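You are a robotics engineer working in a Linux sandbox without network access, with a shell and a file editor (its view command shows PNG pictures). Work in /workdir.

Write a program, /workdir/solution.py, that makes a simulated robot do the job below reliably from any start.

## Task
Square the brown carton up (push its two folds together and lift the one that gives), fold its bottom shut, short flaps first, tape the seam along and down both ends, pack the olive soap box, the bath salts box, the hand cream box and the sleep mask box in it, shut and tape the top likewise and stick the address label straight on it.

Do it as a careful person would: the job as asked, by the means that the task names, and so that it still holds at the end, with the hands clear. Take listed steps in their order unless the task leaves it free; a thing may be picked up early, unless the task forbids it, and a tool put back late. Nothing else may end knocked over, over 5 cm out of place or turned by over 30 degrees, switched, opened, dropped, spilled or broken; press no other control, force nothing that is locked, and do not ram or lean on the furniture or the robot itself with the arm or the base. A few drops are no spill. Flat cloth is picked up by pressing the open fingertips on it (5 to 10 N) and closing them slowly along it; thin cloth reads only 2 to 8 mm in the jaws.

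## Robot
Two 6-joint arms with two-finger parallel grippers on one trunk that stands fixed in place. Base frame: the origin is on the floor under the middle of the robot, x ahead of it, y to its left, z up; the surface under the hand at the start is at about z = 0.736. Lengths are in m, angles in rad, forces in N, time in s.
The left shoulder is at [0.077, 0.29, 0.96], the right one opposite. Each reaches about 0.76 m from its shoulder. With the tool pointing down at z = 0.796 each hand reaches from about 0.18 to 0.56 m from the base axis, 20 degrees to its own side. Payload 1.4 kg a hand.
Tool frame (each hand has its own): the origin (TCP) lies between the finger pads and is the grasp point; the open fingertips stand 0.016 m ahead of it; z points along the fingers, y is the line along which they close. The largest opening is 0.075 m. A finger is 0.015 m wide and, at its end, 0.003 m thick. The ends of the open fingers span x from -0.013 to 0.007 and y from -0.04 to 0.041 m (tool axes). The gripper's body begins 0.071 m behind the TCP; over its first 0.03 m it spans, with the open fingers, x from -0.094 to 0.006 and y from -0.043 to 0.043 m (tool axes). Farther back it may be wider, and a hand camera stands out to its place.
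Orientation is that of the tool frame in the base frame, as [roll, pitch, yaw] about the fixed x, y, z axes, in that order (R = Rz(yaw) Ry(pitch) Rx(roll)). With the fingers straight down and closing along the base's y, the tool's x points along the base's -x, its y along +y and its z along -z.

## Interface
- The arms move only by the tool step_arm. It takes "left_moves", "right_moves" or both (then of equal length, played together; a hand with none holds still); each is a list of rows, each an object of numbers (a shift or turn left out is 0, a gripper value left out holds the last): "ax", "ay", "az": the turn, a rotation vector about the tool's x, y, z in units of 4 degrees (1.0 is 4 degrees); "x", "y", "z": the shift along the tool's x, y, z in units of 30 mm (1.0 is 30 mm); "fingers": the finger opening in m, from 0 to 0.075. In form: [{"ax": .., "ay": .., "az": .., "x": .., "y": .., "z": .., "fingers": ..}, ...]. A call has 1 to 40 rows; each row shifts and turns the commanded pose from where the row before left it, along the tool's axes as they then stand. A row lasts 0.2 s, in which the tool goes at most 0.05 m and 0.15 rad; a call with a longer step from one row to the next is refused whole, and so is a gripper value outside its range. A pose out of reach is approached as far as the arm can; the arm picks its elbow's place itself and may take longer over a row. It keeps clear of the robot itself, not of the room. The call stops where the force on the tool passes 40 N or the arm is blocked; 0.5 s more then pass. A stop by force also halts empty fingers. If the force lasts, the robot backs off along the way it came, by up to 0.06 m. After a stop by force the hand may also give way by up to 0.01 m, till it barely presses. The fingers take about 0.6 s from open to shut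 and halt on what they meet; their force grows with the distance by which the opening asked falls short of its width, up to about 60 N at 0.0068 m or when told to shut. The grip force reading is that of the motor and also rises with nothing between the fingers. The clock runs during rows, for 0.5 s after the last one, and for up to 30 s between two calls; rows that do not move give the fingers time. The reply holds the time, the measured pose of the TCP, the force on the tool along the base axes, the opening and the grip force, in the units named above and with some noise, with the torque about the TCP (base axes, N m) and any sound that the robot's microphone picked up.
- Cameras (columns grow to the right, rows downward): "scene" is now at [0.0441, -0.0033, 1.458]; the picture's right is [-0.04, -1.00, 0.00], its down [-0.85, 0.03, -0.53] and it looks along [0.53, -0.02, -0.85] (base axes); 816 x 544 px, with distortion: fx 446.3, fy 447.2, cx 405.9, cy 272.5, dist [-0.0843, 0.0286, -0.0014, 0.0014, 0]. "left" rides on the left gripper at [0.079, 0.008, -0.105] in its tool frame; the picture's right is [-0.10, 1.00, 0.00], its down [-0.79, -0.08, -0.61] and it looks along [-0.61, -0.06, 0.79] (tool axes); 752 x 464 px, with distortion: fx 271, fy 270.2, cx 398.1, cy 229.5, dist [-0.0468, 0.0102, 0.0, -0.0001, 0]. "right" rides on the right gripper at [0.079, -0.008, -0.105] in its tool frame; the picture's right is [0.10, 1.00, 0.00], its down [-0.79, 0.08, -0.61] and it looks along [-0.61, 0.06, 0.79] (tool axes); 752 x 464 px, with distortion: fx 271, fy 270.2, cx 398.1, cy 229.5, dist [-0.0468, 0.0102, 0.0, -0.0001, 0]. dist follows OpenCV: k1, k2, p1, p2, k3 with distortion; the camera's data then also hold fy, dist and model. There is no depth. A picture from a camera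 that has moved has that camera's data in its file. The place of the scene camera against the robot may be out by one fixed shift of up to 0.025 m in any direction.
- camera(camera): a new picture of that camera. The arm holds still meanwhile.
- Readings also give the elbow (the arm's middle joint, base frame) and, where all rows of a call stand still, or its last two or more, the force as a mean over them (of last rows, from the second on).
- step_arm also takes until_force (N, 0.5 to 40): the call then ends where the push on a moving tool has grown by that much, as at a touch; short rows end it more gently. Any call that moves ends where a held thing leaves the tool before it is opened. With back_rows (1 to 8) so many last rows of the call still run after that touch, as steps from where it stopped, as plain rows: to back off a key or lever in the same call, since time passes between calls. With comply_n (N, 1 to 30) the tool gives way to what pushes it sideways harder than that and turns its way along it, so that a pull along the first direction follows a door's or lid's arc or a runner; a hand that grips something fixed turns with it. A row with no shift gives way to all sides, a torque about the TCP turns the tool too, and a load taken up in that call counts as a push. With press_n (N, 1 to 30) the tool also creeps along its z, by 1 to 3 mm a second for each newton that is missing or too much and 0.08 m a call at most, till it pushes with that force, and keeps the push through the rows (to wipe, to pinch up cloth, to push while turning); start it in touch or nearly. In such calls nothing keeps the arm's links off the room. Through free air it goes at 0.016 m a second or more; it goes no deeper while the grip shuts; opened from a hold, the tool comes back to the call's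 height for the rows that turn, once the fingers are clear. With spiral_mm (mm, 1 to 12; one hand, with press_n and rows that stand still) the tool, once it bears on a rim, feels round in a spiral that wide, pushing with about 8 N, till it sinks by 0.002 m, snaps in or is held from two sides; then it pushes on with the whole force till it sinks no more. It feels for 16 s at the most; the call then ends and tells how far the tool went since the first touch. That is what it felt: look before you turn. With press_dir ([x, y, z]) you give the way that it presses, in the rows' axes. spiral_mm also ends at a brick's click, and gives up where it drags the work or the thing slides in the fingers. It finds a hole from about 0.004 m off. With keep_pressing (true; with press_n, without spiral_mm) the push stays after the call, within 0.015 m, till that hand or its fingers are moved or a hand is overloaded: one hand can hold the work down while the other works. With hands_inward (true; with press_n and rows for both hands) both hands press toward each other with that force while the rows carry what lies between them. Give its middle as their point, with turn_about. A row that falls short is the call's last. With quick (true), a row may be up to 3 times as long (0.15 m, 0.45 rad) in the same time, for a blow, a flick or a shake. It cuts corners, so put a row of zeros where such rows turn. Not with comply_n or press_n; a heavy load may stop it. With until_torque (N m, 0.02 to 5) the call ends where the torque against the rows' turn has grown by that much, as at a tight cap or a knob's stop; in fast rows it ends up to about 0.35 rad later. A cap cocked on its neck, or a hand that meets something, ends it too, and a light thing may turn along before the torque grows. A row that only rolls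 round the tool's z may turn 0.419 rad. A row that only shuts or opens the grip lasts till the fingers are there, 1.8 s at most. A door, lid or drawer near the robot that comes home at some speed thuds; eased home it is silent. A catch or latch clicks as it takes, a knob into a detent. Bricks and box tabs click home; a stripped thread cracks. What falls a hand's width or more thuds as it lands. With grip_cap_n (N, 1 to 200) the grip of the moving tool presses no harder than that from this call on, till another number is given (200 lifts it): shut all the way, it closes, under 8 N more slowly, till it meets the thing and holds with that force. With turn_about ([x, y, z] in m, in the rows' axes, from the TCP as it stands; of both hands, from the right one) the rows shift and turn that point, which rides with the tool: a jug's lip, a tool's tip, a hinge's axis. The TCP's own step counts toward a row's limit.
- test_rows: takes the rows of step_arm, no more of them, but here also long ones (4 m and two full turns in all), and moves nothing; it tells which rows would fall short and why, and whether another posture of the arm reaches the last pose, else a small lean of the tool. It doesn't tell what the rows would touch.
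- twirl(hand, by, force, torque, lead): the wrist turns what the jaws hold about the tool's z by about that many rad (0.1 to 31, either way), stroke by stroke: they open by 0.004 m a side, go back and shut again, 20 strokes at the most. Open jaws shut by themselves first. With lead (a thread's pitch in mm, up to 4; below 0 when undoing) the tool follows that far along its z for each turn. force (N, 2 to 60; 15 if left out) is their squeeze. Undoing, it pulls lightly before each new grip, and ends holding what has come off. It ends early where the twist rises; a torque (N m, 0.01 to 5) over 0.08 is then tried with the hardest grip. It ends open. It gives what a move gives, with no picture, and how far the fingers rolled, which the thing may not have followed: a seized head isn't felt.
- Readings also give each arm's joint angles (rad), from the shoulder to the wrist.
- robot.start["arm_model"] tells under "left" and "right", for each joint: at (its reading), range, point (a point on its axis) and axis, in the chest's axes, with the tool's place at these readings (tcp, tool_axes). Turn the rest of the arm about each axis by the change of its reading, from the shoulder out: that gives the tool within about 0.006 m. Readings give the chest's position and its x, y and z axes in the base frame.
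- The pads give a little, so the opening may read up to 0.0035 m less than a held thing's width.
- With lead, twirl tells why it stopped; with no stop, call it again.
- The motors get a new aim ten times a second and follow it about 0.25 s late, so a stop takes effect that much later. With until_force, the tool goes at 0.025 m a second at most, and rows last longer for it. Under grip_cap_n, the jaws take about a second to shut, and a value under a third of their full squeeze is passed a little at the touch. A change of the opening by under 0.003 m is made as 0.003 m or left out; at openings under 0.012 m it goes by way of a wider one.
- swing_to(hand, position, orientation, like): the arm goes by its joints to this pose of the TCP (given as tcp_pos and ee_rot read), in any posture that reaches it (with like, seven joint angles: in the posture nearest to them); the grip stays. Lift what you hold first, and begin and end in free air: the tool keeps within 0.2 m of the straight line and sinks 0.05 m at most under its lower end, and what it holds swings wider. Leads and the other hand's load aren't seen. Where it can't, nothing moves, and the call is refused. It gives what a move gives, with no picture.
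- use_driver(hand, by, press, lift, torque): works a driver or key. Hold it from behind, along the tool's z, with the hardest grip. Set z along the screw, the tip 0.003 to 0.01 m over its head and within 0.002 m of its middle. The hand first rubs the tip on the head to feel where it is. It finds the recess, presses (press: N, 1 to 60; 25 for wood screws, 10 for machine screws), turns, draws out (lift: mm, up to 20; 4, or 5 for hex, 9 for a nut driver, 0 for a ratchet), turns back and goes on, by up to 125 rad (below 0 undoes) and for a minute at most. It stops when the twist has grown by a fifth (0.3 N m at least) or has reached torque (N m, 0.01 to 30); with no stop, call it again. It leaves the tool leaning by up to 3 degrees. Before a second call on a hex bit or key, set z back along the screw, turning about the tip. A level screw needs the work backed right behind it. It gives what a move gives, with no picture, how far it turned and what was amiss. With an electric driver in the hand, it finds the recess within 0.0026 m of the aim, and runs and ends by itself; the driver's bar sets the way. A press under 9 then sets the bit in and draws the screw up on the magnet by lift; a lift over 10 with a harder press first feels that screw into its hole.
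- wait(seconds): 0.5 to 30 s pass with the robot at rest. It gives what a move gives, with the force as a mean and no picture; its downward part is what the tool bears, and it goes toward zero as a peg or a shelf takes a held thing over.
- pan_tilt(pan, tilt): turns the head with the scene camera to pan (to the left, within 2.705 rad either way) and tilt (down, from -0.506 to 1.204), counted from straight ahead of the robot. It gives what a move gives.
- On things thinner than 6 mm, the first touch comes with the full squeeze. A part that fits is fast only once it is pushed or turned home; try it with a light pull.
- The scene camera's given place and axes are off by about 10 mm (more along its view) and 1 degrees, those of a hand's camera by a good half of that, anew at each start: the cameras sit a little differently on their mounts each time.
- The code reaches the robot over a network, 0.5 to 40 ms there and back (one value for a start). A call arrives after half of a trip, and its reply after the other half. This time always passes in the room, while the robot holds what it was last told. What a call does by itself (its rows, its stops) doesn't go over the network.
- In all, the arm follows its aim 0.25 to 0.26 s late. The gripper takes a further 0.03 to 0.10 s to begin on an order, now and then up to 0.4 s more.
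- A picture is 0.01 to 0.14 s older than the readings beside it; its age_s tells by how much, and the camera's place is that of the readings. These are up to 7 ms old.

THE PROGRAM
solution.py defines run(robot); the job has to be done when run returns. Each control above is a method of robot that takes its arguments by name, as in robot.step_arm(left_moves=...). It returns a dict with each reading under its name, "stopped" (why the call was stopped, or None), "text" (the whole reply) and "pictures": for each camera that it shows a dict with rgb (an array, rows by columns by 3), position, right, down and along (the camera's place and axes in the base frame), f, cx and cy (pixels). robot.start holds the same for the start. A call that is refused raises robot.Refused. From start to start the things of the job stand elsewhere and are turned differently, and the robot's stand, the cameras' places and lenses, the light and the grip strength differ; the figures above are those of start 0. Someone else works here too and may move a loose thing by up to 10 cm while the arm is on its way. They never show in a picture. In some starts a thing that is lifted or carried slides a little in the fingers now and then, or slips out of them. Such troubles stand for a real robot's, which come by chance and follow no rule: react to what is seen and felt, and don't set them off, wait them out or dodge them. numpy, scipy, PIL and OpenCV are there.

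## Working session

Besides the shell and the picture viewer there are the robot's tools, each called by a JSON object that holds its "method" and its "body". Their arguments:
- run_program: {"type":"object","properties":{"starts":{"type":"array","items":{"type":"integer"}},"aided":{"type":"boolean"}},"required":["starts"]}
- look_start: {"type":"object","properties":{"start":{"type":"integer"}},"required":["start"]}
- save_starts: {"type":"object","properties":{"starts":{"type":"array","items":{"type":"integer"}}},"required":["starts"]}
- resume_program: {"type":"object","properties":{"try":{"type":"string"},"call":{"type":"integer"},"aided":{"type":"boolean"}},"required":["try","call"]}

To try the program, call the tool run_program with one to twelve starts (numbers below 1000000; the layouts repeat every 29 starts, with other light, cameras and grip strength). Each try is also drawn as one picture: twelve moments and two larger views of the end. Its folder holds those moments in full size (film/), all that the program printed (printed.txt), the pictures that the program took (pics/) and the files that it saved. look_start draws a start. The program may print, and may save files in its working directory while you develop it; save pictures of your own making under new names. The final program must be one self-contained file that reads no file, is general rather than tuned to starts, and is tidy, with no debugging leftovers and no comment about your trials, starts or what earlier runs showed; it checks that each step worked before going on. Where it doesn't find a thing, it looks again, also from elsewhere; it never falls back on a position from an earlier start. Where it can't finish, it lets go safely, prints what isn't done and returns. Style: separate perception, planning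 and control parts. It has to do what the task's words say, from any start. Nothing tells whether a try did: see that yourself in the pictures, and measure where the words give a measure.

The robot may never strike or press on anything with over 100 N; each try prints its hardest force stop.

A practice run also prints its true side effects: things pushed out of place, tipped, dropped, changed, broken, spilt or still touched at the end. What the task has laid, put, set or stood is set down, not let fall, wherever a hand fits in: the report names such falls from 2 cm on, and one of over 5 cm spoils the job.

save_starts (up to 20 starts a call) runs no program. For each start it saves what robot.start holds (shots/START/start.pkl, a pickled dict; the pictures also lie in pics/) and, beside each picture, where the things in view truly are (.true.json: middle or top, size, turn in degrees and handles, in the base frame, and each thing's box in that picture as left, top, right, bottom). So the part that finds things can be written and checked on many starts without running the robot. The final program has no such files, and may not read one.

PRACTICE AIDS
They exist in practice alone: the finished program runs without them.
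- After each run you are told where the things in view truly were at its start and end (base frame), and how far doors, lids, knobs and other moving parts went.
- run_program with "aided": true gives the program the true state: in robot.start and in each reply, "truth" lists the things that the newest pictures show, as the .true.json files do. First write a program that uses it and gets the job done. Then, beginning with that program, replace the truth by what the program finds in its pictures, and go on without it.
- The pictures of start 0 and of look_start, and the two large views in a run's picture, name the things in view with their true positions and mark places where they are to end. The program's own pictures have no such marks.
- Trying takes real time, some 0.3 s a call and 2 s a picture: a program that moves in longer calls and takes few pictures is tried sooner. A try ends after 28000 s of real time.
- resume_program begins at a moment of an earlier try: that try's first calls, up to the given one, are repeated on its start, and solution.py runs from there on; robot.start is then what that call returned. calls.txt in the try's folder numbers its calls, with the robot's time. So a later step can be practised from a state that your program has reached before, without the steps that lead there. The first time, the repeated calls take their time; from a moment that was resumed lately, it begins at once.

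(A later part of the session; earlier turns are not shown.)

```bash
cd /workdir && cat src/60_moves.py
```

```text
# ======================================================================================
# Planning: the manoeuvres
# ======================================================================================
# In this part the angles of hands, flaps and the gun are in degrees, and forces in N.

FLAT_BALLS = filling(FLAT_HALF + 0.002, 0.025)
CARTON_BALLS, HANGING_BALLS = filling((0.122, 0.092, 0.0), 0.03), filling((0.15, 0.085, LONG_HINGE + FLAP), 0.03)
SKEWED_BALLS = filling((0.158, 0.092, 0.0), 0.03)
FEET = CORNERS[::2] * (0.1, 0.07, 0.0)


def slanting(frame, along, across=0.0, roll=0.0):
    """The tool rotation that points down, leaning toward a frame's x and y; unrolled, it closes along that y."""
    return frame[1] @ rot_x(rad(across)) @ tool(0, along, roll)


def touching(frame, point, R, force=(0.0, 0.0, 0.0), at=TIP):
    """The tool pose that brings the fingertips to a point of a frame, and pushes with a force in its axes."""
    return pushing(holding(place(frame, point), R, at), frame[1] @ force)


def spot(do, height, *yaws):
    """A level pose between the arms, for the carton."""
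    return vec(do.choose(0.3, 0.42, 0.62), do.choose(-0.32, -0.16, 0.0), height), rot_z(rad(do.choose(*yaws)))


def load_of(grip, balls, weight, centre=(0.0, 0.0, 0.0), point=None):
    """The load of a hand whose pose is `grip` in the frame of the thing that it holds."""
    return Load(np.column_stack([local(grip, balls[:, :3]), balls[:, 3]]), weight, local(grip, centre), TIP if point is None else local(grip, point))


def slide(do, box, way, points, look, force=4):
    """Slide a box through some poses under closed fingertips, which press on these points of its top, given as shares of its size."""
    pose, points = box[0], {hand: vec(*point, 1.0) * box[1] for hand, point in points.items()}
    R = {hand: tool(do.choose(-110, -15 - 45 * SIDE[hand], 80), do.choose(0, 20, 55), do.choose(-90, 0, 90)) for hand in points}

    def tips(pose, lift, force, before=None):
        do.among([(pose, box[1])])
        drag = {hand: 0.4 * level(place(pose, points[hand]) - place(before, points[hand]) + 1e-6) if before else 0 * UP for hand in points}
        return {hand: pushing(touching(pose, points[hand] + lift * UP, R[hand]), force * (drag[hand] - UP)) for hand in points}

    do.mind(*(0.05 * (R[hand][2, 0] + 0.4 * abs(R[hand][2, 1]) + 0.25) for hand in points))   # the tips' camera side is slippery
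    do.travel(0.0, **tips(pose, 0.025, 0))
    look()
    for share in (0, 1):
        do.move(0.012, **tips(pose, 0, share * force))
    for before, pose in zip([pose] + way, way):
        do.move(0.012, **tips(before, 0, force, blend(before, pose, -0.1)))
        do.move(0.012, **tips(pose, 0, force, before))
    for lift in (0, 0.03):
        do.move(0.012, **tips(pose, lift, 0))


def slide_carton(do, carton, box, way):
    points = {hand: (-SIDE[hand] * do.choose(0.2, 0.65, 0.85), do.choose(-0.7, 0.0, 0.7)) for hand in HANDS}
    slide(do, box, way, points, partial(do.see, "carton", carton))


# ---- Squaring the carton up

def shift_flat(do, carton, following):
    """Slide the flat carton to where a manoeuvre can follow."""
    flat = flat_of(carton)
    goal = spot(do, flat[0][2], -120, -90, -60)
    bulge = vec(do.choose(-0.1, 0.0, 0.1), do.choose(-0.1, 0.0, 0.1), 0.0)
    way = [shifted(blend(flat, goal, t)[:2], 4 * t * (1 - t) * bulge) for t in np.linspace(0, 1, 6)[1:]]
    for pose in way:
        do.fit_in(pose, FLAT_BALLS, FEET * 0.6)
    slide_carton(do, carton, (flat, FLAT_HALF * (1, 1, 1.6)), way)
    do.ahead(following, carton.moved(flat, goal))
    return carton.moved(flat, goal)


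def open_up(do, carton, depths, forces):
    """Push the flat carton's folds together and lift the right one until the walls stand; gives it as it then lies.

    It gives only if the fingertips meet its folds just under their seams, by `depths`. So the hands lean, and each rests its
    idle finger on something: the right one on the carton, which tips its left fold up, and the left one on the table."""
    flat, across = flat_of(carton), {"left": do.choose(-8, 0, 28), "right": do.choose(-8, 0, 18)}
    heights = {"left": 0.0091 - depths["left"] - 0.008 * rad(abs(across["left"])),
               "right": 0.0048 + depths["right"] + 0.004 * rad(abs(across["right"]))}     # tip over tip
    leans = {"left": [do.choose(28, 32, 36)] * 2, "right": [19, do.choose(19, 21, 30)]}
    opening = {hand: heights[hand] / np.sin(rad(leans[hand][0])) / np.cos(rad(across[hand])) for hand in HANDS}
    offset, raised = dict.fromkeys(HANDS, np.zeros(3)), 0.0106 - depths["left"]

    def tip(hand, x, z=raised, force=(0, 0, 0), angle=0.0):
        R = slanting(flat, SIDE[hand] * np.interp(angle, (0, 7), leans[hand]), across[hand], -90)
        return shifted(touching(flat, (x, 0.0, z), R, force, TIP - opening[hand] / 2 * Y), offset[hand])

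    def lift(angle, radius, force):
        x, _, z = vec((LONG - SHORT) / 2, 0.0, BOARD) + rot_y(-rad(angle)) @ (radius, 0.0, -0.008 * angle / 88)
        push = -force * unit((x + FLAT_HALF[0], 0.0, z - raised))
        do.among(lying(flat, rad(angle)).panels()[LEFT::4] if angle > 70 else [])
        do.move(0.008, left=tip("left", -0.192, force=(-push[0], 0, -2.5 - force / 15)), right=tip("right", x, z, push, angle))
        return x, z

    def slack():
        lags = do.see("lags", dict.fromkeys(HANDS, np.zeros(3)))
        return (lags["right"] - lags["left"]) @ flat[1][:, 0]

    do.among([(above(flat, BOARD), vec(*FLAT_HALF[:2], BOARD))])
    do.fit_in(flat, np.zeros((1, 4)), [(-0.23, -0.02, 0.0), (0.19, -0.02, 0.0)])
    do.travel(opening["left"], left=tip("left", -0.2, 0.05))
    do.travel(opening["right"] + 0.012, right=tip("right", 0.19, 0.04))
    flat = flat_of(do.see("carton", carton))
    do.move(0.015, settle=HANDS, left=tip("left", -0.2, 0.03), right=tip("right", 0.19, 0.02))
    do.move(0.006, left=tip("left", -0.2, force=(0, 0, -3)), right=tip("right", 0.19, BOARD, (0, 0, -3.5)))
    do.grip(right=opening["right"])
    offset = do.see("lags", offset)
    offset = {**offset, "right": offset["right"] + flat[1][:, 0] * ((offset["left"] - offset["right"]) @ flat[1][:, 0])}
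    flat = shifted(flat, -0.008 * flat[1][:, 0])
    do.move(0.004, left=tip("left", -0.192, force=(0, 0, -3)), right=tip("right", 0.189, BOARD, (-2, 0, -3)))
    do.move(0.004, left=tip("left", -0.192, force=(1, 0, -4)), right=tip("right", 0.189, BOARD, (-5.5, 0, -3.5)))
    do.move(0.004, left=tip("left", -0.192, force=(10, 0, -4)), right=tip("right", 0.19, BOARD, (-10, 0, -4.5)))
    lift(3, SHORT, 10)
    lift(7, SHORT, 10)
    before = slack()
    for force in forces:
        for stage in ((9, SHORT, force), (15, SHORT, force), (28, SHORT, 10)):
            lift(*stage)
        if slack() < before + 0.005:
            break
        lift(9, SHORT, 10)
    else:
        lift(2, SHORT, 10)
        do.move(0.008, left=[tip("left", -0.192), tip("left", -0.21, 0.045)], right=[tip("right", 0.19, BOARD), tip("right", 0.2, 0.04)])
        return lying(flat, carton.angle)
    for stage in ((40, 0.159, 4), (60, 0.158, 3), (75, 0.15, 2), (90, 0.148, 1.5)):
        x, z = lift(*stage)
    do.among([])
    do.move(0.012, right=[tip("right", x + 0.02, z + 0.02, angle=90), tip("right", x + 0.125, z + 0.02, angle=90)])
    do.move(0.02, left=[tip("left", -0.205, 0.02, angle=90), tip("left", -0.215, 0.1, angle=90)])
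    carton = lying(flat, rad(26))
    do.ahead(lift_and_shear, carton, {hand: flap_grip(do, hand) for hand in HANDS})
    return carton


def flap_grip(do, hand):
    """A hand's pose in the frame of the short flap that it holds by the free edge."""
    along = do.choose(-0.045, -0.03, 0.03) if hand == "left" else do.choose(-0.035, 0.0, 0.03)
    return vec(along, 0.0, FLAP - 0.022), tool(0, do.choose(-30, 0, 30), 180 * (hand == "left"))


def lift_and_shear(do, carton, grips):
    """Lift the lying carton by its short flaps, and shear it past square so that it will stay nearly square."""
    own = grips["left"][0], rot_x(rad(do.choose(64, 73, 78)) - carton.angle) @ grips["left"][1]
    outward = carton.pose[1][:, 2]
    do.among(carton.panels())
    do.travel(0.05, left=shifted(compose(carton.flap(LEFT), own), 0.025 * outward + 0.005 * UP))
    carton = do.see("carton", carton)
    first = compose(carton.flap(LEFT), own)
    do.among(carton.panels(but=[LEFT]))
    do.move(0.015, settle=["left"], left=first)
    do.grip(left=0.028)
    do.among([])
    do.move(0.01, {"left": 0.0}, left=shifted(first, 0.04 * UP - 0.005 * outward))
    do.take("left", BOARD, Load(weight=0.5))

    middle = vec(do.choose(0.4, 0.46, 0.52), do.choose(-0.12, 0.0, 0.08), carton.wall(NEAR)[0][2] + do.choose(0.24, 0.27, 0.34))
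    aloft = middle, rot_z(rad(do.choose(-20, 0, 20))) @ rot_y(-rad(do.choose(40, 55, 65))) @ rot_z(-SQUARE)
    held = Carton(aloft, rad(do.choose(38, 50, 65))).flap(LEFT)
    hanging = Carton(aloft, rad(62)).folded([LEFT], -17)
    lifted = compose(above(first, 0.22), invert(grips["left"]))
    for t in (0.6, 1.0):
        hanging = hanging.moved(hanging.flap(LEFT), blend(lifted, held, t))
        do.fit_in(hanging.pose, HANGING_BALLS)
    do.move(0.02, settle=["left"], left=[above(first, 0.22), compose(held, grips["left"])])
    hanging = do.see("hanging", hanging)

    second = compose(hanging.flap(RIGHT), grips["right"])
    do.among(hanging.panels())
    do.travel(0.06, right=backed(second, 0.055))
    do.move(0.015, settle=["right"], right=second)
    do.take("right", BOARD)
    do.among([])
    for angle, hold in ((70, 0), (100, 0), (134, 10), (82, 0)):
        carton = Carton(aloft, rad(angle))
        do.move(0.015, hold=hold, **{hand: compose(carton.flap(END_WALL[hand]), grips[hand]) for hand in HANDS})
    return carton


def stand_up(do, carton):
    """Square the lying carton up in the air, and stand it on its lower flaps."""
    grips, height = {hand: flap_grip(do, hand) for hand in HANDS}, carton.wall(NEAR)[0][2] - BOARD / 2
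    aloft = lift_and_shear(do, carton, grips)
    carton = Carton(spot(do, height + LONG_HINGE + FLAP, -105, -82, -60), rad(67))
    do.fit_in(carton.pose, SKEWED_BALLS, FEET)
    do.fit_in(blend(aloft.pose, above(carton.pose, 0.07), 0.6), HANGING_BALLS)
    carried, down = (compose(carton.flap(RIGHT, UPPER, rad(angle)), grips["right"]) for angle in (-12, -4))
    do.bear("right", Load(weight=0.5, source=down))
    do.release("left", 0.04)
    do.move(0.02, left=backed(compose(aloft.flap(LEFT), grips["left"]), 0.06))
    do.among(aloft.panels())
    do.rest("left")
    do.among([])
    do.move(0.02, settle=["right"], right=[above(carried, 0.07), above(carried, 0.025)])
    do.move(0.008, right=[carried, pushing(down, -1.5 * UP)])
    do.release("right", 0.03)
    do.move(0.02, right=backed(down, 0.06))
    do.ahead(tuck, carton, DEEPEST)
    return carton


# ---- Folding

DEEPEST = 135       # a flap that is bent in so far stays nearly level


def on_flap(carton, hand, angle, along, R, force, at=TIP, radius=0.055):
    """The pose in which a hand pushes its short flap shut with its fingertips. The crease gets softer as it bends."""
    force *= np.interp(angle, (60, 110), (1, 0.8))
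    return touching(carton.flap(END_WALL[hand], UPPER, rad(angle)), (along, -BOARD / 2, radius), R, force * Y, at)


def bearing(pose, other):
    """A hand's pose in which it holds the carton against the push of the other one."""
    return pushing(pose, -push_of(other) * (1, 1, 0))


def tuck(do, carton, deepest):
    """Turn the carton square by its short flaps, and bend the left one in between the long ones, which keeps it so.

    While that flap is upright, the left hand has it in its grip; then it opens, and pushes on with its outer finger."""
    grip = vec(do.choose(-0.03, 0.0, 0.02), 0.0, FLAP - 0.022), tool(0, do.choose(-30, 0, 35))
    along, across, share = do.choose(0.0, 0.015, 0.035), (do.choose(-10, 15, 35), do.choose(0, 20, 40)), do.choose(0.0, 0.5, 1.0)
    upright = carton.flaps[UPPER, LEFT] < rad(20)

    def hands(carton, bend=0, force=0.0):
        first = deg(carton.flaps[UPPER, LEFT])
        first, bend = (first, bend) if upright else (0, max(bend, first - 15, 13))
        opening = BOARD if bend <= 12 else 0.036
        R = carton.wall(LEFT)[1] @ rot_x(rad(np.interp(bend, (0, 12, 60), (-first, -first - 12, 24))))
        R = R @ tool(0, -np.interp(bend, (12, 110), across), 180)
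        left = on_flap(carton, "left", first + bend, along, R, force, TIP + opening / 2 * Y)
        return {"left": left, "right": bearing(compose(carton.flap(RIGHT), grip), left)}

    def ways(stages):
        return {hand: [stage[hand] for stage in stages] for hand in HANDS}

    do.among(carton.panels())
    do.travel(0.04, **{hand: backed(hands(carton)[hand], 0.055) for hand in reversed(HANDS)})
    carton = do.see("carton", carton)
    do.among(carton.panels(but=ENDS))
    do.move(0.015, **hands(carton))
    for hand in HANDS if upright else ["right"]:
        do.take(hand, BOARD)
    turns = [Carton(compose(carton.pose, (np.zeros(3), rot_z(share * (carton.angle - angle)))), angle, carton.flaps)
             for angle in np.linspace(carton.angle, rad(91), 3)[1:]]
    carton = Carton(turns[-1].pose, SQUARE, carton.flaps)
    do.fit_in(carton.pose, CARTON_BALLS, FEET)
    do.among([])
    do.move(0.01, **ways([hands(one) for one in turns]))
    do.among(carton.panels(but=ENDS))
    last = min(deepest, 120) - upright * deg(carton.flaps[UPPER, LEFT])
    do.move(0.008, **hands(carton, 12, 2.5))
    do.move(0.012, {"left": 0.036}, **hands(carton, 20, 4))
    do.move(0.008, hold=5, **ways([hands(carton, bend, 4.8) for bend in np.linspace(36, last, 5)]))
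    do.move(0.015, **ways([hands(carton, bend) for bend in (last - 25, 70, 40)]))
    do.release("right", 0.03)
    do.move(0.02, **{hand: backed(pose, 0.055) for hand, pose in hands(carton, 40).items()})
    do.ahead(fold_flaps, carton.folded([LEFT], 70), DEEPEST)
    return carton.folded([LEFT], 70)


def long_flap_grip(carton, hand, tilt, angle, force=0.0):
    """The pose in which a hand holds its long flap by the corner at its own end of the carton."""
    grip = vec(-0.1, 0.0, 0.07), tool(0, 90 - tilt, 90 - 90 * SIDE[hand])
    return pushing(compose(carton.flap(SIDE_WALL[hand], UPPER, rad(angle)), grip), -force * UP)


def fold_flaps(do, carton, deepest):
    """Fold the right flap and then the long ones. The left hand ends holding the near flap, which stands half open."""
    tilt = {"left": do.choose(10, 25, 45), "right": do.choose(25, 45, 65)}
    first, held = deg(carton.flaps[UPPER]), {}     # a hand that holds the carton goes by how it was seen before the grip

    def grip(hand, angle=None, force=0.0):
        return long_flap_grip(held.get(hand, carton), hand, tilt[hand], deg(carton.flaps[UPPER, SIDE_WALL[hand]]) if angle is None else angle, force)

    def approach(hand, twist):
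        R = grip(hand, deg(carton.flaps[UPPER, SIDE_WALL[hand]]) + twist)[1]
        do.among(carton.panels())
< truncated lines 284-501 >
...-0.075, 0.0, TOP), force=(0, 0, -12)))
    carton = do.see("carton", carton.folded(ENDS + SIDES, 90))
    do.among(carton.panels())

    do.move(0.015, settle=["right"], right=roller(wall + 0.012, -0.003, rising))
    roll(wall, -0.003, rising, -5 * X, left=press((-0.075, 0.0, TOP), force=(3, 0, -12)))
    roll(wall, 0.022, rising, -5 * X)
    felt = np.clip(do.see("lags", {"right": np.zeros(3)})["right"] @ carton.pose[1][:, 0] + 0.001, -0.015, 0.015)
    roll(wall, 0.042, rising, -4 * X)
    roll(wall, top + 0.004, 104, left=press((-0.075, 0.0, TOP), force=(0, 0, -12)))
    for x in (0.1, 0.097):
        roll(x, top + 0.004, 100)
    roll(0.097, top, 98, -7 * UP)
    roll(0.06, top, 90, -7 * UP)

    do.move(0.025, left=press((-0.115, 0.0, TOP + 0.05)))
    R = carton.pose[1] @ tool(do.choose(-90, -35, 20), do.choose(20, 50, 62), do.choose(-100, -25, 50))
    steady = partial(touching, carton.pose, (do.choose(-0.09, -0.06, 0.05), do.choose(0.05, 0.06, 0.066), TOP), R)
    do.travel(0.0, left=above(backed(steady(), 0.03), 0.01))
    for x in (0.02, -0.03, -0.07):
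        roll(x, top, 80 + 200 * x, -7 * UP)
    do.move(0.012, left=[steady(), steady((0, 0, -12))])
    roll(-0.102, top, 62, -6 * UP)
    roll(-0.104, top + 0.002, 62)
    roll(-wall - 0.006, top + 0.002, 55)
    roll(-wall - 0.006, 0.04, falling)
    for z, elevation in ((0.04, falling), (0.018, falling), (-0.003, falling), (-0.003, 52), (-0.003, 58)):
        roll(-wall, z, elevation, 4.5 * X, left=steady((-3, 0, -12)))
    roll(-wall - 0.03, -0.003, 56, left=steady((0, 0, -10)))
    do.move(0.02, left=[steady(), above(backed(steady(), 0.03), 0.01)])
    do.rest("left")
    return carton, grip


# ---- Turning the carton over, and moving it

LAYING = vec(0.0, -0.012, -0.012), (0.15, 0.165, 0.135, 0.096)       # where the carton is pinched, and how high that point goes
RIGHTING = vec(0.0, -0.007, -0.022), (0.117, 0.13, 0.102, 0.0745)


def roll_over(do, carton, height, point, lifts, away=1):
    """Pinch the carton's end walls between the closed fingertips, and roll it a quarter turn away from the robot, or toward it.

    The pinch is a little off its centre of weight, so that it can slip only the way it is to go, and not too far."""
    R = {hand: rot_x(rad(do.choose(-10, 20, 50) + 45 * away)) @ tool(0, SIDE[hand] * do.choose(35, 50, 66), do.choose(-105, -90, -75)) for hand in HANDS}

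    def tips(pose, gap, force, down=0.0):
        return {hand: touching(pose, -SIDE[hand] * (END + gap) * X, pose[1] @ R[hand], SIDE[hand] * force * X - down * pose[1][2]) for hand in HANDS}

    start = place(carton.pose, point * (1, away, 1)), rot_z(heading(carton.pose[1][:, 0]))
    goal = spot(do, height, -115, -88, -60)
    way = [compose(blend((vec(*start[0][:2], height), start[1]), goal, t), (lift * UP, rot_x(-away * rad(angle))))
           for t, angle, lift in zip((0.4, 1, 1, 1), (10, 45, 80, 88), lifts)]
    do.among(carton.panels())
    do.travel(0.0, **tips(start, 0.025, 0))
    do.see("carton", carton)
    do.move(0.01, **tips(start, 0, 0))
    do.move(0.01, **tips(start, 0, 11))
    do.among([])
    for pose in way[:-1]:
        do.move(0.015, **tips(pose, 0, 11, -0.5))
    for gap, force, down in ((0, 11, 1.5), (0, 0, 0), (0.025, 0, 0)):
        do.move(0.01, **tips(way[-1], gap, force, down))
    carton = carton.moved(start, compose(goal, (lifts[-1] * UP, rot_x(-away * SQUARE))))
    do.fit_in(above(goal, 0.03), CARTON_BALLS, FEET)
    do.fit_in((place(carton.pose, -0.045 * UP), goal[1]), CARTON_BALLS, [(0.0, 0.05, 0.0)])
    return carton


def lay_down(do, carton, height):
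    carton = roll_over(do, carton, height, *LAYING)
    do.ahead(roll_over, carton, height, *RIGHTING)
    return carton


def set_upright(do, carton, height, following):
    carton = roll_over(do, carton, height, *RIGHTING, -np.sign(carton.pose[1][2, 1])).inverted()
    do.ahead(following, carton)
    return carton


def shift_shut(do, carton, following):
    """Slide the carton, whose upper end is shut, to where a manoeuvre can follow."""
    goal = spot(do, carton.pose[0][2], -115, -80, -35)
    way = [blend(carton.pose, goal, t)[:2] for t in (1 / 3, 2 / 3, 1)]
    for pose in way:
        do.fit_in(pose, CARTON_BALLS, FEET)
    slide_carton(do, carton, (carton.pose, vec(END, SHORT / 2 + BOARD, TOP)), way)
    do.ahead(following, carton.at(goal))
    return carton.at(goal)


def shift_open(do, carton, following, wall):
    """Take the open carton by the flap of a wall, and draw it to where a manoeuvre can follow."""
    hand = "left" if wall in (LEFT, NEAR) else "right"
    own = vec(do.choose(-0.42, -0.1, 0.3) * (LONG, SHORT)[wall % 2], 0.0, FLAP - 0.018), tool(0, do.choose(-35, 15, 75), 180 * (wall >= FAR))

    def grip(carton):
        return compose(carton.flap(wall), own)

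    do.among(carton.panels())
    do.travel(0.04, **{hand: backed(grip(carton), 0.06)})
    carton = do.see("carton", carton)
    do.among(carton.panels())
    do.move(0.015, **{hand: grip(carton)})
    do.take(hand, BOARD)
    return draw(do, carton, hand, grip, following, -115, -80, -30)


def shifts(carton, following):
    """The manoeuvres that move the carton, as it now is, to where another can follow."""
    if not carton.stands():
        ways = [shift_flat] if carton.angle < rad(17) else []
    elif carton.shut(UPPER):
        ways = [shift_shut]
    else:
        ways = [partial(shift_open, wall=wall) for wall in range(4) if carton.flaps[UPPER, wall] < rad(62 if wall in SIDES else 30)]
    return [partial(way, carton=carton, following=following) for way in ways]


# ---- Packing

GENTLE = 14


def box_grip(do, half, *leans):
    """A hand's pose on one of the goods, which it holds across its width."""
    return holding((do.choose(-1, 0, 1) * (half[0] - 0.016), 0.0, max(half[2] - 0.024, 0.006 - half[2])), tool(0, do.choose(*leans)))


def pick_box(do, hand, name, box, grip, around):
    """Take one of the goods. The fingers may come at it askew and nudge its neighbours, and draw it out sideways."""
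    (pose, half), opening = box, min(2 * box[1][1] + 0.024, OPEN)
    askew = compose((do.choose(-0.5, 0.0, 0.5) * (opening / 2 - half[1]) * Y, rot_x(rad(do.choose(-12, 0, 12)))), grip)
    aside = vec(do.choose(-0.05, 0.0, 0.05), do.choose(-0.05, 0.0, 0.05), 0.0)

    def at(shift, height):
        return compose(pose, shifted(askew, shift + height * UP))

    do.among([box] + around)
    do.travel(opening, **{hand: at(aside * X, 0.06)})
    pose = do.see("box", pose, name, half, hand)
    do.among([(pose, half)] + around)
    do.mind(2 * box_gaps(stacked(around), place(at(0, 0), TIP + np.outer((-1, 1), opening / 2 * Y))).min() - 0.006)
    do.move(0.02, settle=[hand], **{hand: at(0.8 * aside * X, 0.04)})
    do.move(0.012, **{hand: at(0, 0)})
    do.take(hand, 2 * half[1], load_of(grip, filling(half, 0.012), 1.0), GENTLE)
    do.among(around)
    do.move(0.02, **{hand: [at(0.8 * aside, 0.018), at(aside, 0.05)]})


def put_box(do, hand, box, grip, entry, around, look=None):
    """Bring a box down from a height to its place, or to that which a look then gives. It may come down on an edge, and rock flat."""
    tilt, shift = rad(do.choose(-26, 0, 26)), vec(do.choose(-0.04, 0.0, 0.04), do.choose(-0.04, 0.0, 0.04), entry)
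    sway = rad([do.choose(-25, 0, 25), do.choose(-25, 0, 25), 0.0])

    def way_to(goal):
        point, R = compose(goal, compose(((0.003 + abs(tilt) * box[1][1]) * UP, rot_x(tilt)), grip))
        return [(point + shift * (t * t, t * t, t), turn(t * t * sway) @ R) for t in (1.0, 0.75, 0.5, 0.3, 0.15, 0.0)]

    do.among(around)
    do.travel(**{hand: way_to(box[0])[0]})
    way = way_to(look() if look else box[0])
    try:
        do.move(0.015, settle=[hand], within=0.018, **{hand: way[:3]})
        do.move(0.01, steer=[hand], **{hand: way[3:]})
        do.move(0.01, **{hand: pushing(way[-1], -1.5 * UP)})
        do.release(hand, 0.009)
    finally:
        do.withdraw(hand, way[-2::-1])
        do.among(around)


def put_in(do, hand, half, grip, carton, packed, loose=()):
    """Set a box down in the next quarter of the carton; it and those packed before are given in the carton's frame.

    The far row goes close to its wall, and gives way up to that when the fingers bring the near row."""
    end = -np.sign(packed[-1][0][0][0]) if len(packed) % 2 else SIDE[hand]
    x = half[0] + do.choose(0.003, 0.008, 0.015)
    y = SHORT / 2 - half[1] - do.choose(0.007, 0.009, 0.012) if len(packed) < 2 else do.choose(-0.04, -0.025, -0.005)
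    box = (vec(end * x, y, half[2] - SHORT_HINGE + BOARD / 2), rot_z(np.pi * (end > 0))), half
    do.mind(1.0, *(box_gaps(stacked([other]), corners((box[0], half + 0.002 * Y))).min() for other in packed))

    def look():
        """From here on the hand keeps within the walls, which the fingers may brush, and within the flaps."""
        seen = do.see("carton", carton)
        do.among([(compose(pose, (-(0.03 + BOARD * (index < 4)) * Y, np.eye(3))), size + 0.03 * Y) for index, (pose, size) in enumerate(seen.panels()[:8])]
                 + within_frame(seen.pose, [(shifted(pose, 0.008 * Y * (pose[0][1] > 0)), size) for pose, size in packed]))
        return compose(seen.pose, box[0])

    put_box(do, hand, within_frame(carton.pose, [box])[0], grip, 0.19, carton.panels() + list(loose), look)
    return box


def try_packing(do, carton, halves, hand, packed=()):
    """A rehearsal of packing boxes of these half sizes. The right hand needs room beside the carton, where it is handed them."""
    do.mind(-0.1 * (carton.pose[0][1] + 0.16) if hand == "right" else 1.0)
    for half in halves:
        do.take(hand, 2 * half[1])
        packed = [*packed, put_in(do, hand, half, box_grip(do, half, -30, -10, 20), carton, packed)]


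def pack(do, carton, hand, name, box, packed, loose):
    grip = box_grip(do, box[1], -30, -10, 20)
    pick_box(do, hand, name, box, grip, carton.panels() + loose)
    return put_in(do, hand, box[1], grip, carton, packed, loose)


def move_box(do, hand, name, box, goal, around):
    grip = box_grip(do, box[1], -40, 0, 45)
    pick_box(do, hand, name, box, grip, around)
    put_box(do, hand, (goal, box[1]), grip, 0.06, around)
    return goal


def draw_box(do, hand, name, box):
    """Slide one of the goods out of a tight spot, to where it can be taken."""
    shift = vec(do.choose(-0.2, -0.06, 0.1), do.choose(-0.12, 0.0, 0.12), 0.0)
    way = [shifted(box[0], t * shift) for t in (0.3, 0.65, 1.0)]
    for pose in way:
        do.fit_in(pose, filling(box[1] - 0.008, 0.008), CORNERS[::2] * box[1])
    slide(do, box, way, {hand: (0.0, 0.0)}, partial(do.see, "box", box[0], name, box[1], hand, True))
    do.ahead(lambda do: pick_box(do, hand, name, (way[-1], box[1]), box_grip(do, box[1], -40, 0, 45), TRUNK))
    return way[-1]


# ---- Labelling

LABEL_SPOT = vec(0.0, -0.037, TOP), np.eye(3)
DROOP, EYE = 13, vec(0.045, 0.0, 1.46)        # how far the held label sags, and about where the scene camera is
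LABEL_LOAD = Load(np.array([(0.0, 0.0, 0.075, 0.05)]))


def pinch(label, hold, x, z, pitch):
    """The left hand's pose at the label's free end; `hold` is its turn and its offset across the label."""
    return compose(label, holding((x, hold[1], z), tool(hold[0], pitch, 90)))


def take_label(do, carton, label):
    """Peel the label off its feeder by its free end; gives the hold on it."""
    hold, pitch = (do.choose(-25, 0, 25), do.choose(-0.015, 0.0, 0.015)), do.choose(52, 65, 75)
    do.mind(0.25 * (box_gaps(stacked([carton.bounds()]), place(label, [(-0.13, -0.03, 0.0)])).min() - 0.05))
    do.among(carton.panels() + within_frame(label, [FEEDER]))
    do.travel(0.036, left=pinch(label, hold, -0.075, 0.002, pitch))
    at = partial(pinch, do.see("label", label), hold, pitch=pitch)
    do.move(0.012, settle=["left"], left=[at(-0.07, -0.003), at(-0.039, -0.003)])
    do.take("left", 0.0, most=30)
    do.move(0.008, left=[at(-0.044, 0.017), at(-0.059, 0.057)])
    do.move(0.015, left=at(-0.099, 0.137))
    do.bear("left", LABEL_LOAD)
    hold = 0.78 * hold[0], hold[1]    # as it comes off, the label swings toward the line of the fingers
    do.ahead(lay_label, carton, hold)
    return hold


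def show_label(do, carton, hold):
    """Show the label to the scene camera, in front of the carton; gives the hold that is seen."""
    top = place(carton.pose, (do.choose(-0.05, 0.0, 0.05), 0.0, TOP))
    R = rot_z(heading(top - EYE)) @ rot_y(-np.arccos(unit(EYE - top)[2]))
    label = top + do.choose(0.15, 0.25, 0.4) * (EYE - top), R @ rot_z(rad(do.choose(-110, -70, -30))) @ rot_y(rad(do.choose(0, 10, 35)))
    grip = pinch(label, hold, -0.039, 0.0, 90 + DROOP)
    do.among(carton.panels())
    do.bear("left", LABEL_LOAD)
    do.travel(left=grip)
    tip, R = compose(invert(do.see("held_label", label)), (place(grip, TIP), grip[1]))
    return deg(heading(R[:, 2])), tip[1]


def dabbing(do):
    """The right hand's rotation for dabbing, in the label's axes."""
    return tool(do.choose(-22, 0, 22), -do.choose(5, 25, 45), 180)


def dabs(label, R, *places):
    """The right hand's poses as it dabs the label down at some places along it."""
    return [touching(label, (x, 0.0, z), label[1] @ R, -force * UP) for x in places for z, force in ((0.014, 0), (0, 0), (0, 7), (0.014, 0))]


def lay_label(do, carton, hold):
    """Lay the label on the near half of the top and dab its far end down."""
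    pitch, R = do.choose(52, 60, 66), dabbing(do)

    def goal():
        return compose(carton.pose, LABEL_SPOT)

    def at(*points):
        return [pinch(goal(), hold, x, z, pitch) for x, z in points]

    do.among(carton.panels())
    do.bear("left", LABEL_LOAD)
    do.travel(0.045, right=above(dabs(goal(), R, 0.12)[0], 0.035))
    do.travel(left=at((-0.013, 0.11))[0])
    carton = do.see("carton", carton)
    do.bear("left", Load())
    do.move(0.01, left=at((-0.013, 0.062), (-0.029, 0.04), (-0.038, 0.012)))
    do.move(0.015, right=dabs(goal(), R, 0.04, 0.015)[:-1])
    do.release("left", 0.014)
    do.move(0.01, left=at((-0.075, 0.018), (-0.13, 0.06)))
    do.move(0.015, right=above(dabs(goal(), R, 0.015)[0], 0.03))


def smooth_label(do, carton, label):
    way = dabs(label, dabbing(do), 0.045, 0.022, 0.0, -0.022, -0.045)
    do.among(carton.panels())
    do.travel(0.045, right=above(way[0], 0.02))
    do.see("carton", carton)
    do.move(0.015, right=way + [above(way[-1], 0.02)])


# ---- Getting clear after a trouble

def back_off(do, hand, pose, work):
    """Lift a hand from where it is."""
    back = backed(pose, do.choose(0.0, 0.04, 0.06))
    do.among(work)
    do.move(0.015, **{hand: [back, above(back, do.choose(0.0, 0.05, 0.06))]})


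def put_back(do, hand, pose, work):
    """Bring a hand's load back to where it was taken."""
    do.among(work)
    do.travel(**{hand: shifted(pose, vec(do.choose(-0.04, 0.0, 0.04), do.choose(-0.04, 0.0, 0.04), do.choose(0.02, 0.06, 0.07)))})
    do.move(0.012, **{hand: above(pose, 0.002)})
```

```bash
cd /workdir && sed -n 283,503p src/60_moves.py
```

```text
        do.among(carton.panels())
        do.travel(0.04, **{hand: (backed(grip(hand), 0.05)[0], R)})
        return R

    def seize(hand, R):
        do.among(carton.panels(but=ENDS + (SIDE_WALL[hand],)))
        do.move(0.015, **{hand: (grip(hand)[0], R)})
        do.take(hand, BOARD)

    def bend(hand):
        do.move(0.02, **{hand: [grip(hand, angle, 2) for angle in np.linspace(first[SIDE_WALL[hand]] + 10, 45, 3)]})

    R = approach("left", do.choose(-5, 0, 5))
    carton = do.see("carton", carton)
    seize("left", R)
    if first[RIGHT] < 60:
        leans, across, along = (do.choose(43, 50, 60), do.choose(28, 35, 55)), do.choose(-15, 0, 30), do.choose(-0.03, -0.02, 0.02)

        def tip(angle, force):
            """The tips aim farther out where they would slide toward the hinge."""
            R = slanting(carton.pose, -np.interp(angle, (30, 80), leans), across, 180)
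            return on_flap(carton, "right", angle, along, R, force, radius=np.interp(angle, (0, 45, 100), (0.058, 0.069, 0.056)))

        do.among(carton.panels(but=[NEAR]))
        do.travel(0.0, right=tip(first[RIGHT] - 22, 0))
        do.among(carton.panels(but=ENDS + (NEAR,)))
        for tips in ([tip(first[RIGHT], 0), tip(first[RIGHT] + 20, 4.8), tip(first[RIGHT] + 42, 4.8)],
                     [tip(angle, 4.8) for angle in np.linspace(first[RIGHT] + 55, deepest, 4)]):
            do.move(0.01, hold=len(tips), right=tips, left=[bearing(grip("left", -3), pose) for pose in tips])
        do.move(0.02, right=[tip(angle, 0) for angle in np.linspace(deepest - 15, 40, 4)], left=grip("left"))
        carton = carton.folded([RIGHT], 78)
    if first[NEAR] < 25:
        press = partial(touching, R=slanting(carton.pose, -do.choose(22, 30, 38), do.choose(-10, 0, 25)))
        do.among(carton.panels())
        do.travel(0.0, right=press(carton.pose, (-0.05, 0.03, SHORT_HINGE + 0.05)))
        do.among(carton.panels(but=ENDS + (NEAR,)))
        do.move(0.012, right=press(carton.pose, (-0.05, 0.03, SHORT_HINGE - 0.02), force=-3 * UP))
        bend("left")
        do.move(0.02, right=press(carton.pose, (-0.02, 0.035, SHORT_HINGE + 0.1)))
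    carton = carton.folded([NEAR], 45)
    R = approach("right", do.choose(0, 15, 25))
    held["left"], carton = carton, do.see("carton", carton)
    seize("right", R)
    bend("right")
    do.among([])
    do.move(0.02, hold=8, **{hand: [grip(hand, angle, 3) for angle in (62, 80)] for hand in HANDS})
    do.move(0.02, **{hand: [grip(hand, angle) for angle in (62, 42)] for hand in HANDS})
    do.release("right", 0.03)
    do.move(0.02, right=backed(grip("right", 42), 0.06))
    return held["left"].folded(SIDES, 42), tilt["left"]


def draw(do, carton, hand, grip, following, *yaws):
    """Draw the carton by a flap, which a hand holds in the pose grip(carton), to where a manoeuvre can follow."""
    do.among([])
    goal = spot(do, carton.pose[0][2], *yaws)
    way = [carton.at(blend(carton.pose, goal, t)[:2]) for t in np.linspace(0, 1, 4)]
    for carton in way[1:]:
        do.fit_in(carton.pose, CARTON_BALLS if carton.angle > rad(84) else SKEWED_BALLS, FEET)
    do.move(0.015, **{hand: [above(grip(one), 0.004) for one in way] + [grip(carton)]})
    do.release(hand, 0.03)
    do.move(0.02, **{hand: backed(grip(carton), 0.05)})
    do.ahead(following, carton)
    return carton


def fold(do, carton, deepest):
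    carton, tilt = fold_flaps(do, carton, deepest)
    do.among(carton.panels())
    do.rest("right")
    return draw(do, carton, "left", lambda carton: long_flap_grip(carton, "left", tilt, 42),
                lambda do, carton: run_tape(do, carton, taping_grip(do)), -80, -55, -30)


def crease(do, carton):
    """Press both long flaps right down with the fingertips, so that they spring back less."""
    R = {hand: slanting(carton.pose, SIDE[hand] * do.choose(5, 30, 60), do.choose(-15, 5, 30), 90 - 90 * SIDE[hand] + do.choose(-60, 0, 60)) for hand in HANDS}

    def tips(angle, force):
        do.among(carton.folded(SIDES, max(angle, 30)).panels())
        return {hand: touching(carton.flap(SIDE_WALL[hand], UPPER, rad(angle)), (-0.045, -BOARD / 2, 0.06), R[hand], force * Y) for hand in HANDS}

    do.travel(0.0, **tips(8, 0))
    carton = do.see("carton", carton)
    for angle, force in ((30, 0), (50, 3), (70, 4), (90, 6), (90, 6), (65, 0), (40, 0), (15, 0)):
        do.move(0.01, **tips(angle, force))
    return carton.folded(SIDES, 43)


# ---- Taping

def gun_load(grip, point=None):
    return load_of(grip, GUN_BALLS, GUN_WEIGHT, GUN_CENTRE, point)


def take_gun(do, gun, grip, around=(), most=200):
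    do.among(within_frame(gun, GUN_BOXES) + list(around))
    do.travel(0.06, right=above(compose(gun, grip), 0.07))
    gun = do.see("gun", gun)
    do.among(within_frame(gun, GUN_BOXES) + list(around))
    do.move(0.015, settle=["right"], right=[above(compose(gun, grip), height) for height in (0.06, 0.0)])
    do.take("right", 2 * HANDLE[1][1], gun_load(grip), most)
    do.among(around)
    return gun


def lay_gun(do, gun, grip, around=()):
    do.move(0.012, right=[compose(gun, grip), pushing(compose(gun, grip), -2 * UP)])
    do.release("right", 0.035)
    do.among(within_frame(gun, GUN_BOXES) + list(around))
    do.move(0.025, right=above(compose(gun, grip), 0.07))


def carrying_grip(do, gun, yaw):
    """The right hand's pose on the gun as it lies. At a yaw of 0 its camera is over the handle, at 180 over the roll."""
    grip = vec(do.choose(-0.09, -0.07, -0.06), HANDLE[0][0][1], -0.003), tool(yaw, do.choose(-30, 0, 30) if yaw else do.choose(-5, 5, 45))
    return grip if gun[1][2, 2] > 0 else compose(ABOUT_HANDLE, grip)


def gun_spot(do, gun, side):
    """A free place for the gun to lie on one of its sides."""
    pose = vec(do.choose(0.3, 0.46, 0.62), do.choose(-0.68, -0.52, -0.25), gun[0][2]), rot_z(rad(do.choose(-140, 45, 110))) @ side
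    do.fit_in(pose, GUN_BALLS, GUN_FEET)
    return pose


def move_gun(do, gun, yaw, goal):
    """Lay the gun in another pose near by."""
    grip = carrying_grip(do, gun, yaw)
    gun, lift = take_gun(do, gun, grip), do.choose(0.01, 0.015, 0.1)
    do.move(0.012, right=[above(compose(blend(gun, goal, t), grip), lift) for t in (0.0, 0.5, 1.0)])
    lay_gun(do, goal, grip)
    return goal


def shift_gun(do, gun, yaw, following):
    """Lay the gun where a manoeuvre can follow."""
    goal = move_gun(do, gun, yaw, gun_spot(do, gun, rot_z(-heading(gun[1][:, 0])) @ gun[1]))
    do.ahead(following, goal)
    return goal


def draw_gun(do, gun, yaw):
    """Slide the gun by its roll to where it can be taken."""
    shift = vec(do.choose(-0.2, -0.08, 0.1), do.choose(-0.12, 0.08, 0.2), 0.0)
    way = [shifted(gun, t * shift) for t in (0.0, 0.3, 0.65, 1.0)]
    rolls = [(place(pose, ROLL), rot_z(heading(gun[1][:, 0]))) for pose in way]
    do.fit_in(way[-1], GUN_BALLS, GUN_FEET)
    slide(do, (rolls[0], GUN_BOXES[1][1]), rolls[1:], {"right": (-0.25, 0.0)}, partial(do.see, "gun", gun), 9)
    do.ahead(take_gun, way[-1], carrying_grip(do, gun, yaw))
    return way[-1]


def right_gun(do, gun, yaw):
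    """Turn the gun over from its hub onto its plate.

    Its nose stays on the table while it swivels in a light grip into line with the fingers, and again after the wrist has rolled it."""
    pitch, point, nose = do.choose(25, 40, 55), HANDLE[0][0] - 0.015 * X, vec(0.15, 0.0, -0.025)
    first, last = ((point, tool(0, do.choose(0, 25, 45), roll)) for roll in (yaw, yaw + 180))
    in_line, goal = (point, tool(0, 90, yaw + 180)), gun_spot(do, gun, np.eye(3))

    def swivelling(gun, lying, raised):
        return [compose(gun, swung(blend(lying, raised, t), nose, t * rad(pitch) * Y)) for t in np.linspace(0.2, 1, 5)]

    gun = take_gun(do, gun, compose(ABOUT_HANDLE, first), most=10)
    rising, sinking = swivelling(compose(gun, ABOUT_HANDLE), first, compose(ABOUT_HANDLE, in_line)), swivelling(goal, last, in_line)[::-1]
    do.bear("right", Load(weight=GUN_WEIGHT / 2))
    do.move(0.012, right=rising)
    do.take("right", 2 * HANDLE[1][1], gun_load(in_line))
    do.move(0.012, right=above(rising[-1], 0.06))
    do.travel(right=above(sinking[0], 0.06))
    do.move(0.012, right=sinking[0])
    do.take("right", 2 * HANDLE[1][1], Load(weight=GUN_WEIGHT / 2), 10)
    do.move(0.012, right=sinking[1:])
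    lay_gun(do, goal, last)
    return goal


def taping_grip(do):
    """The right hand's pose on the gun for taping; the wrist reaches it only if the gun lies well turned to the left."""
    return vec(-0.06, HANDLE[0][0][1], -0.003), tool(180, do.choose(-15, 0, 8))


def tape(do, carton, gun):
    grip = taping_grip(do)
    gun = take_gun(do, gun, grip, carton.panels())
    do.move(0.025, right=above(compose(gun, grip), 0.08))
    carton, grip = run_tape(do, carton, grip)
    do.bear("right", gun_load(grip))
    do.travel(right=above(compose(gun, grip), 0.05))
    lay_gun(do, gun, grip, carton.panels())
    return carton


def run_tape(do, carton, grip):
    """Press the long flaps shut and tape up the right end, along the seam and down the left end, where the blade cuts."""
    wall, top, felt = END + 0.0125, TOP + 0.0125, 0.0

    def roller(x, z, elevation, force=(0.0, 0.0, 0.0)):
        pose = holding((x + felt, 0.0, z), rot_y(rad(elevation)) @ rot_x(SQUARE), ROLLER)
        return pushing(compose(compose(carton.pose, pose), grip), carton.pose[1] @ force)

    def roll(*where, **left):
        do.move(0.008, steer=["right"], right=roller(*where), **left)

    rising, falling = do.choose(100, 108, 114), do.choose(34, 40, 43)
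    do.among(carton.panels())
    do.bear("right", gun_load(grip, ROLLER))
    do.travel(right=roller(wall + 0.035, 0.01, rising))
    grip = do.see("gun_grip", grip)
    do.bear("right", gun_load(grip, ROLLER))

    press = partial(touching, carton.pose, R=slanting(carton.pose, do.choose(35, 45, 60)))
    do.travel(OPEN, left=press((-0.075, 0.0, TOP + 0.08)))
    do.see("carton", carton)
    do.among(carton.panels(but=ENDS + SIDES))
    shut = carton.shut(UPPER)
    do.move(0.012, left=press((-0.075, 0.0, TOP + (0.0 if shut else 0.04)), force=(0, 0, 0 if shut else -5)))
    do.move(0.012, {"left": 0.035}, within=0.02, left=press((-0.075, 0.0, TOP), force=(0, 0, -12)))
    carton = do.see("carton", carton.folded(ENDS + SIDES, 90))
    do.among(carton.panels())
```

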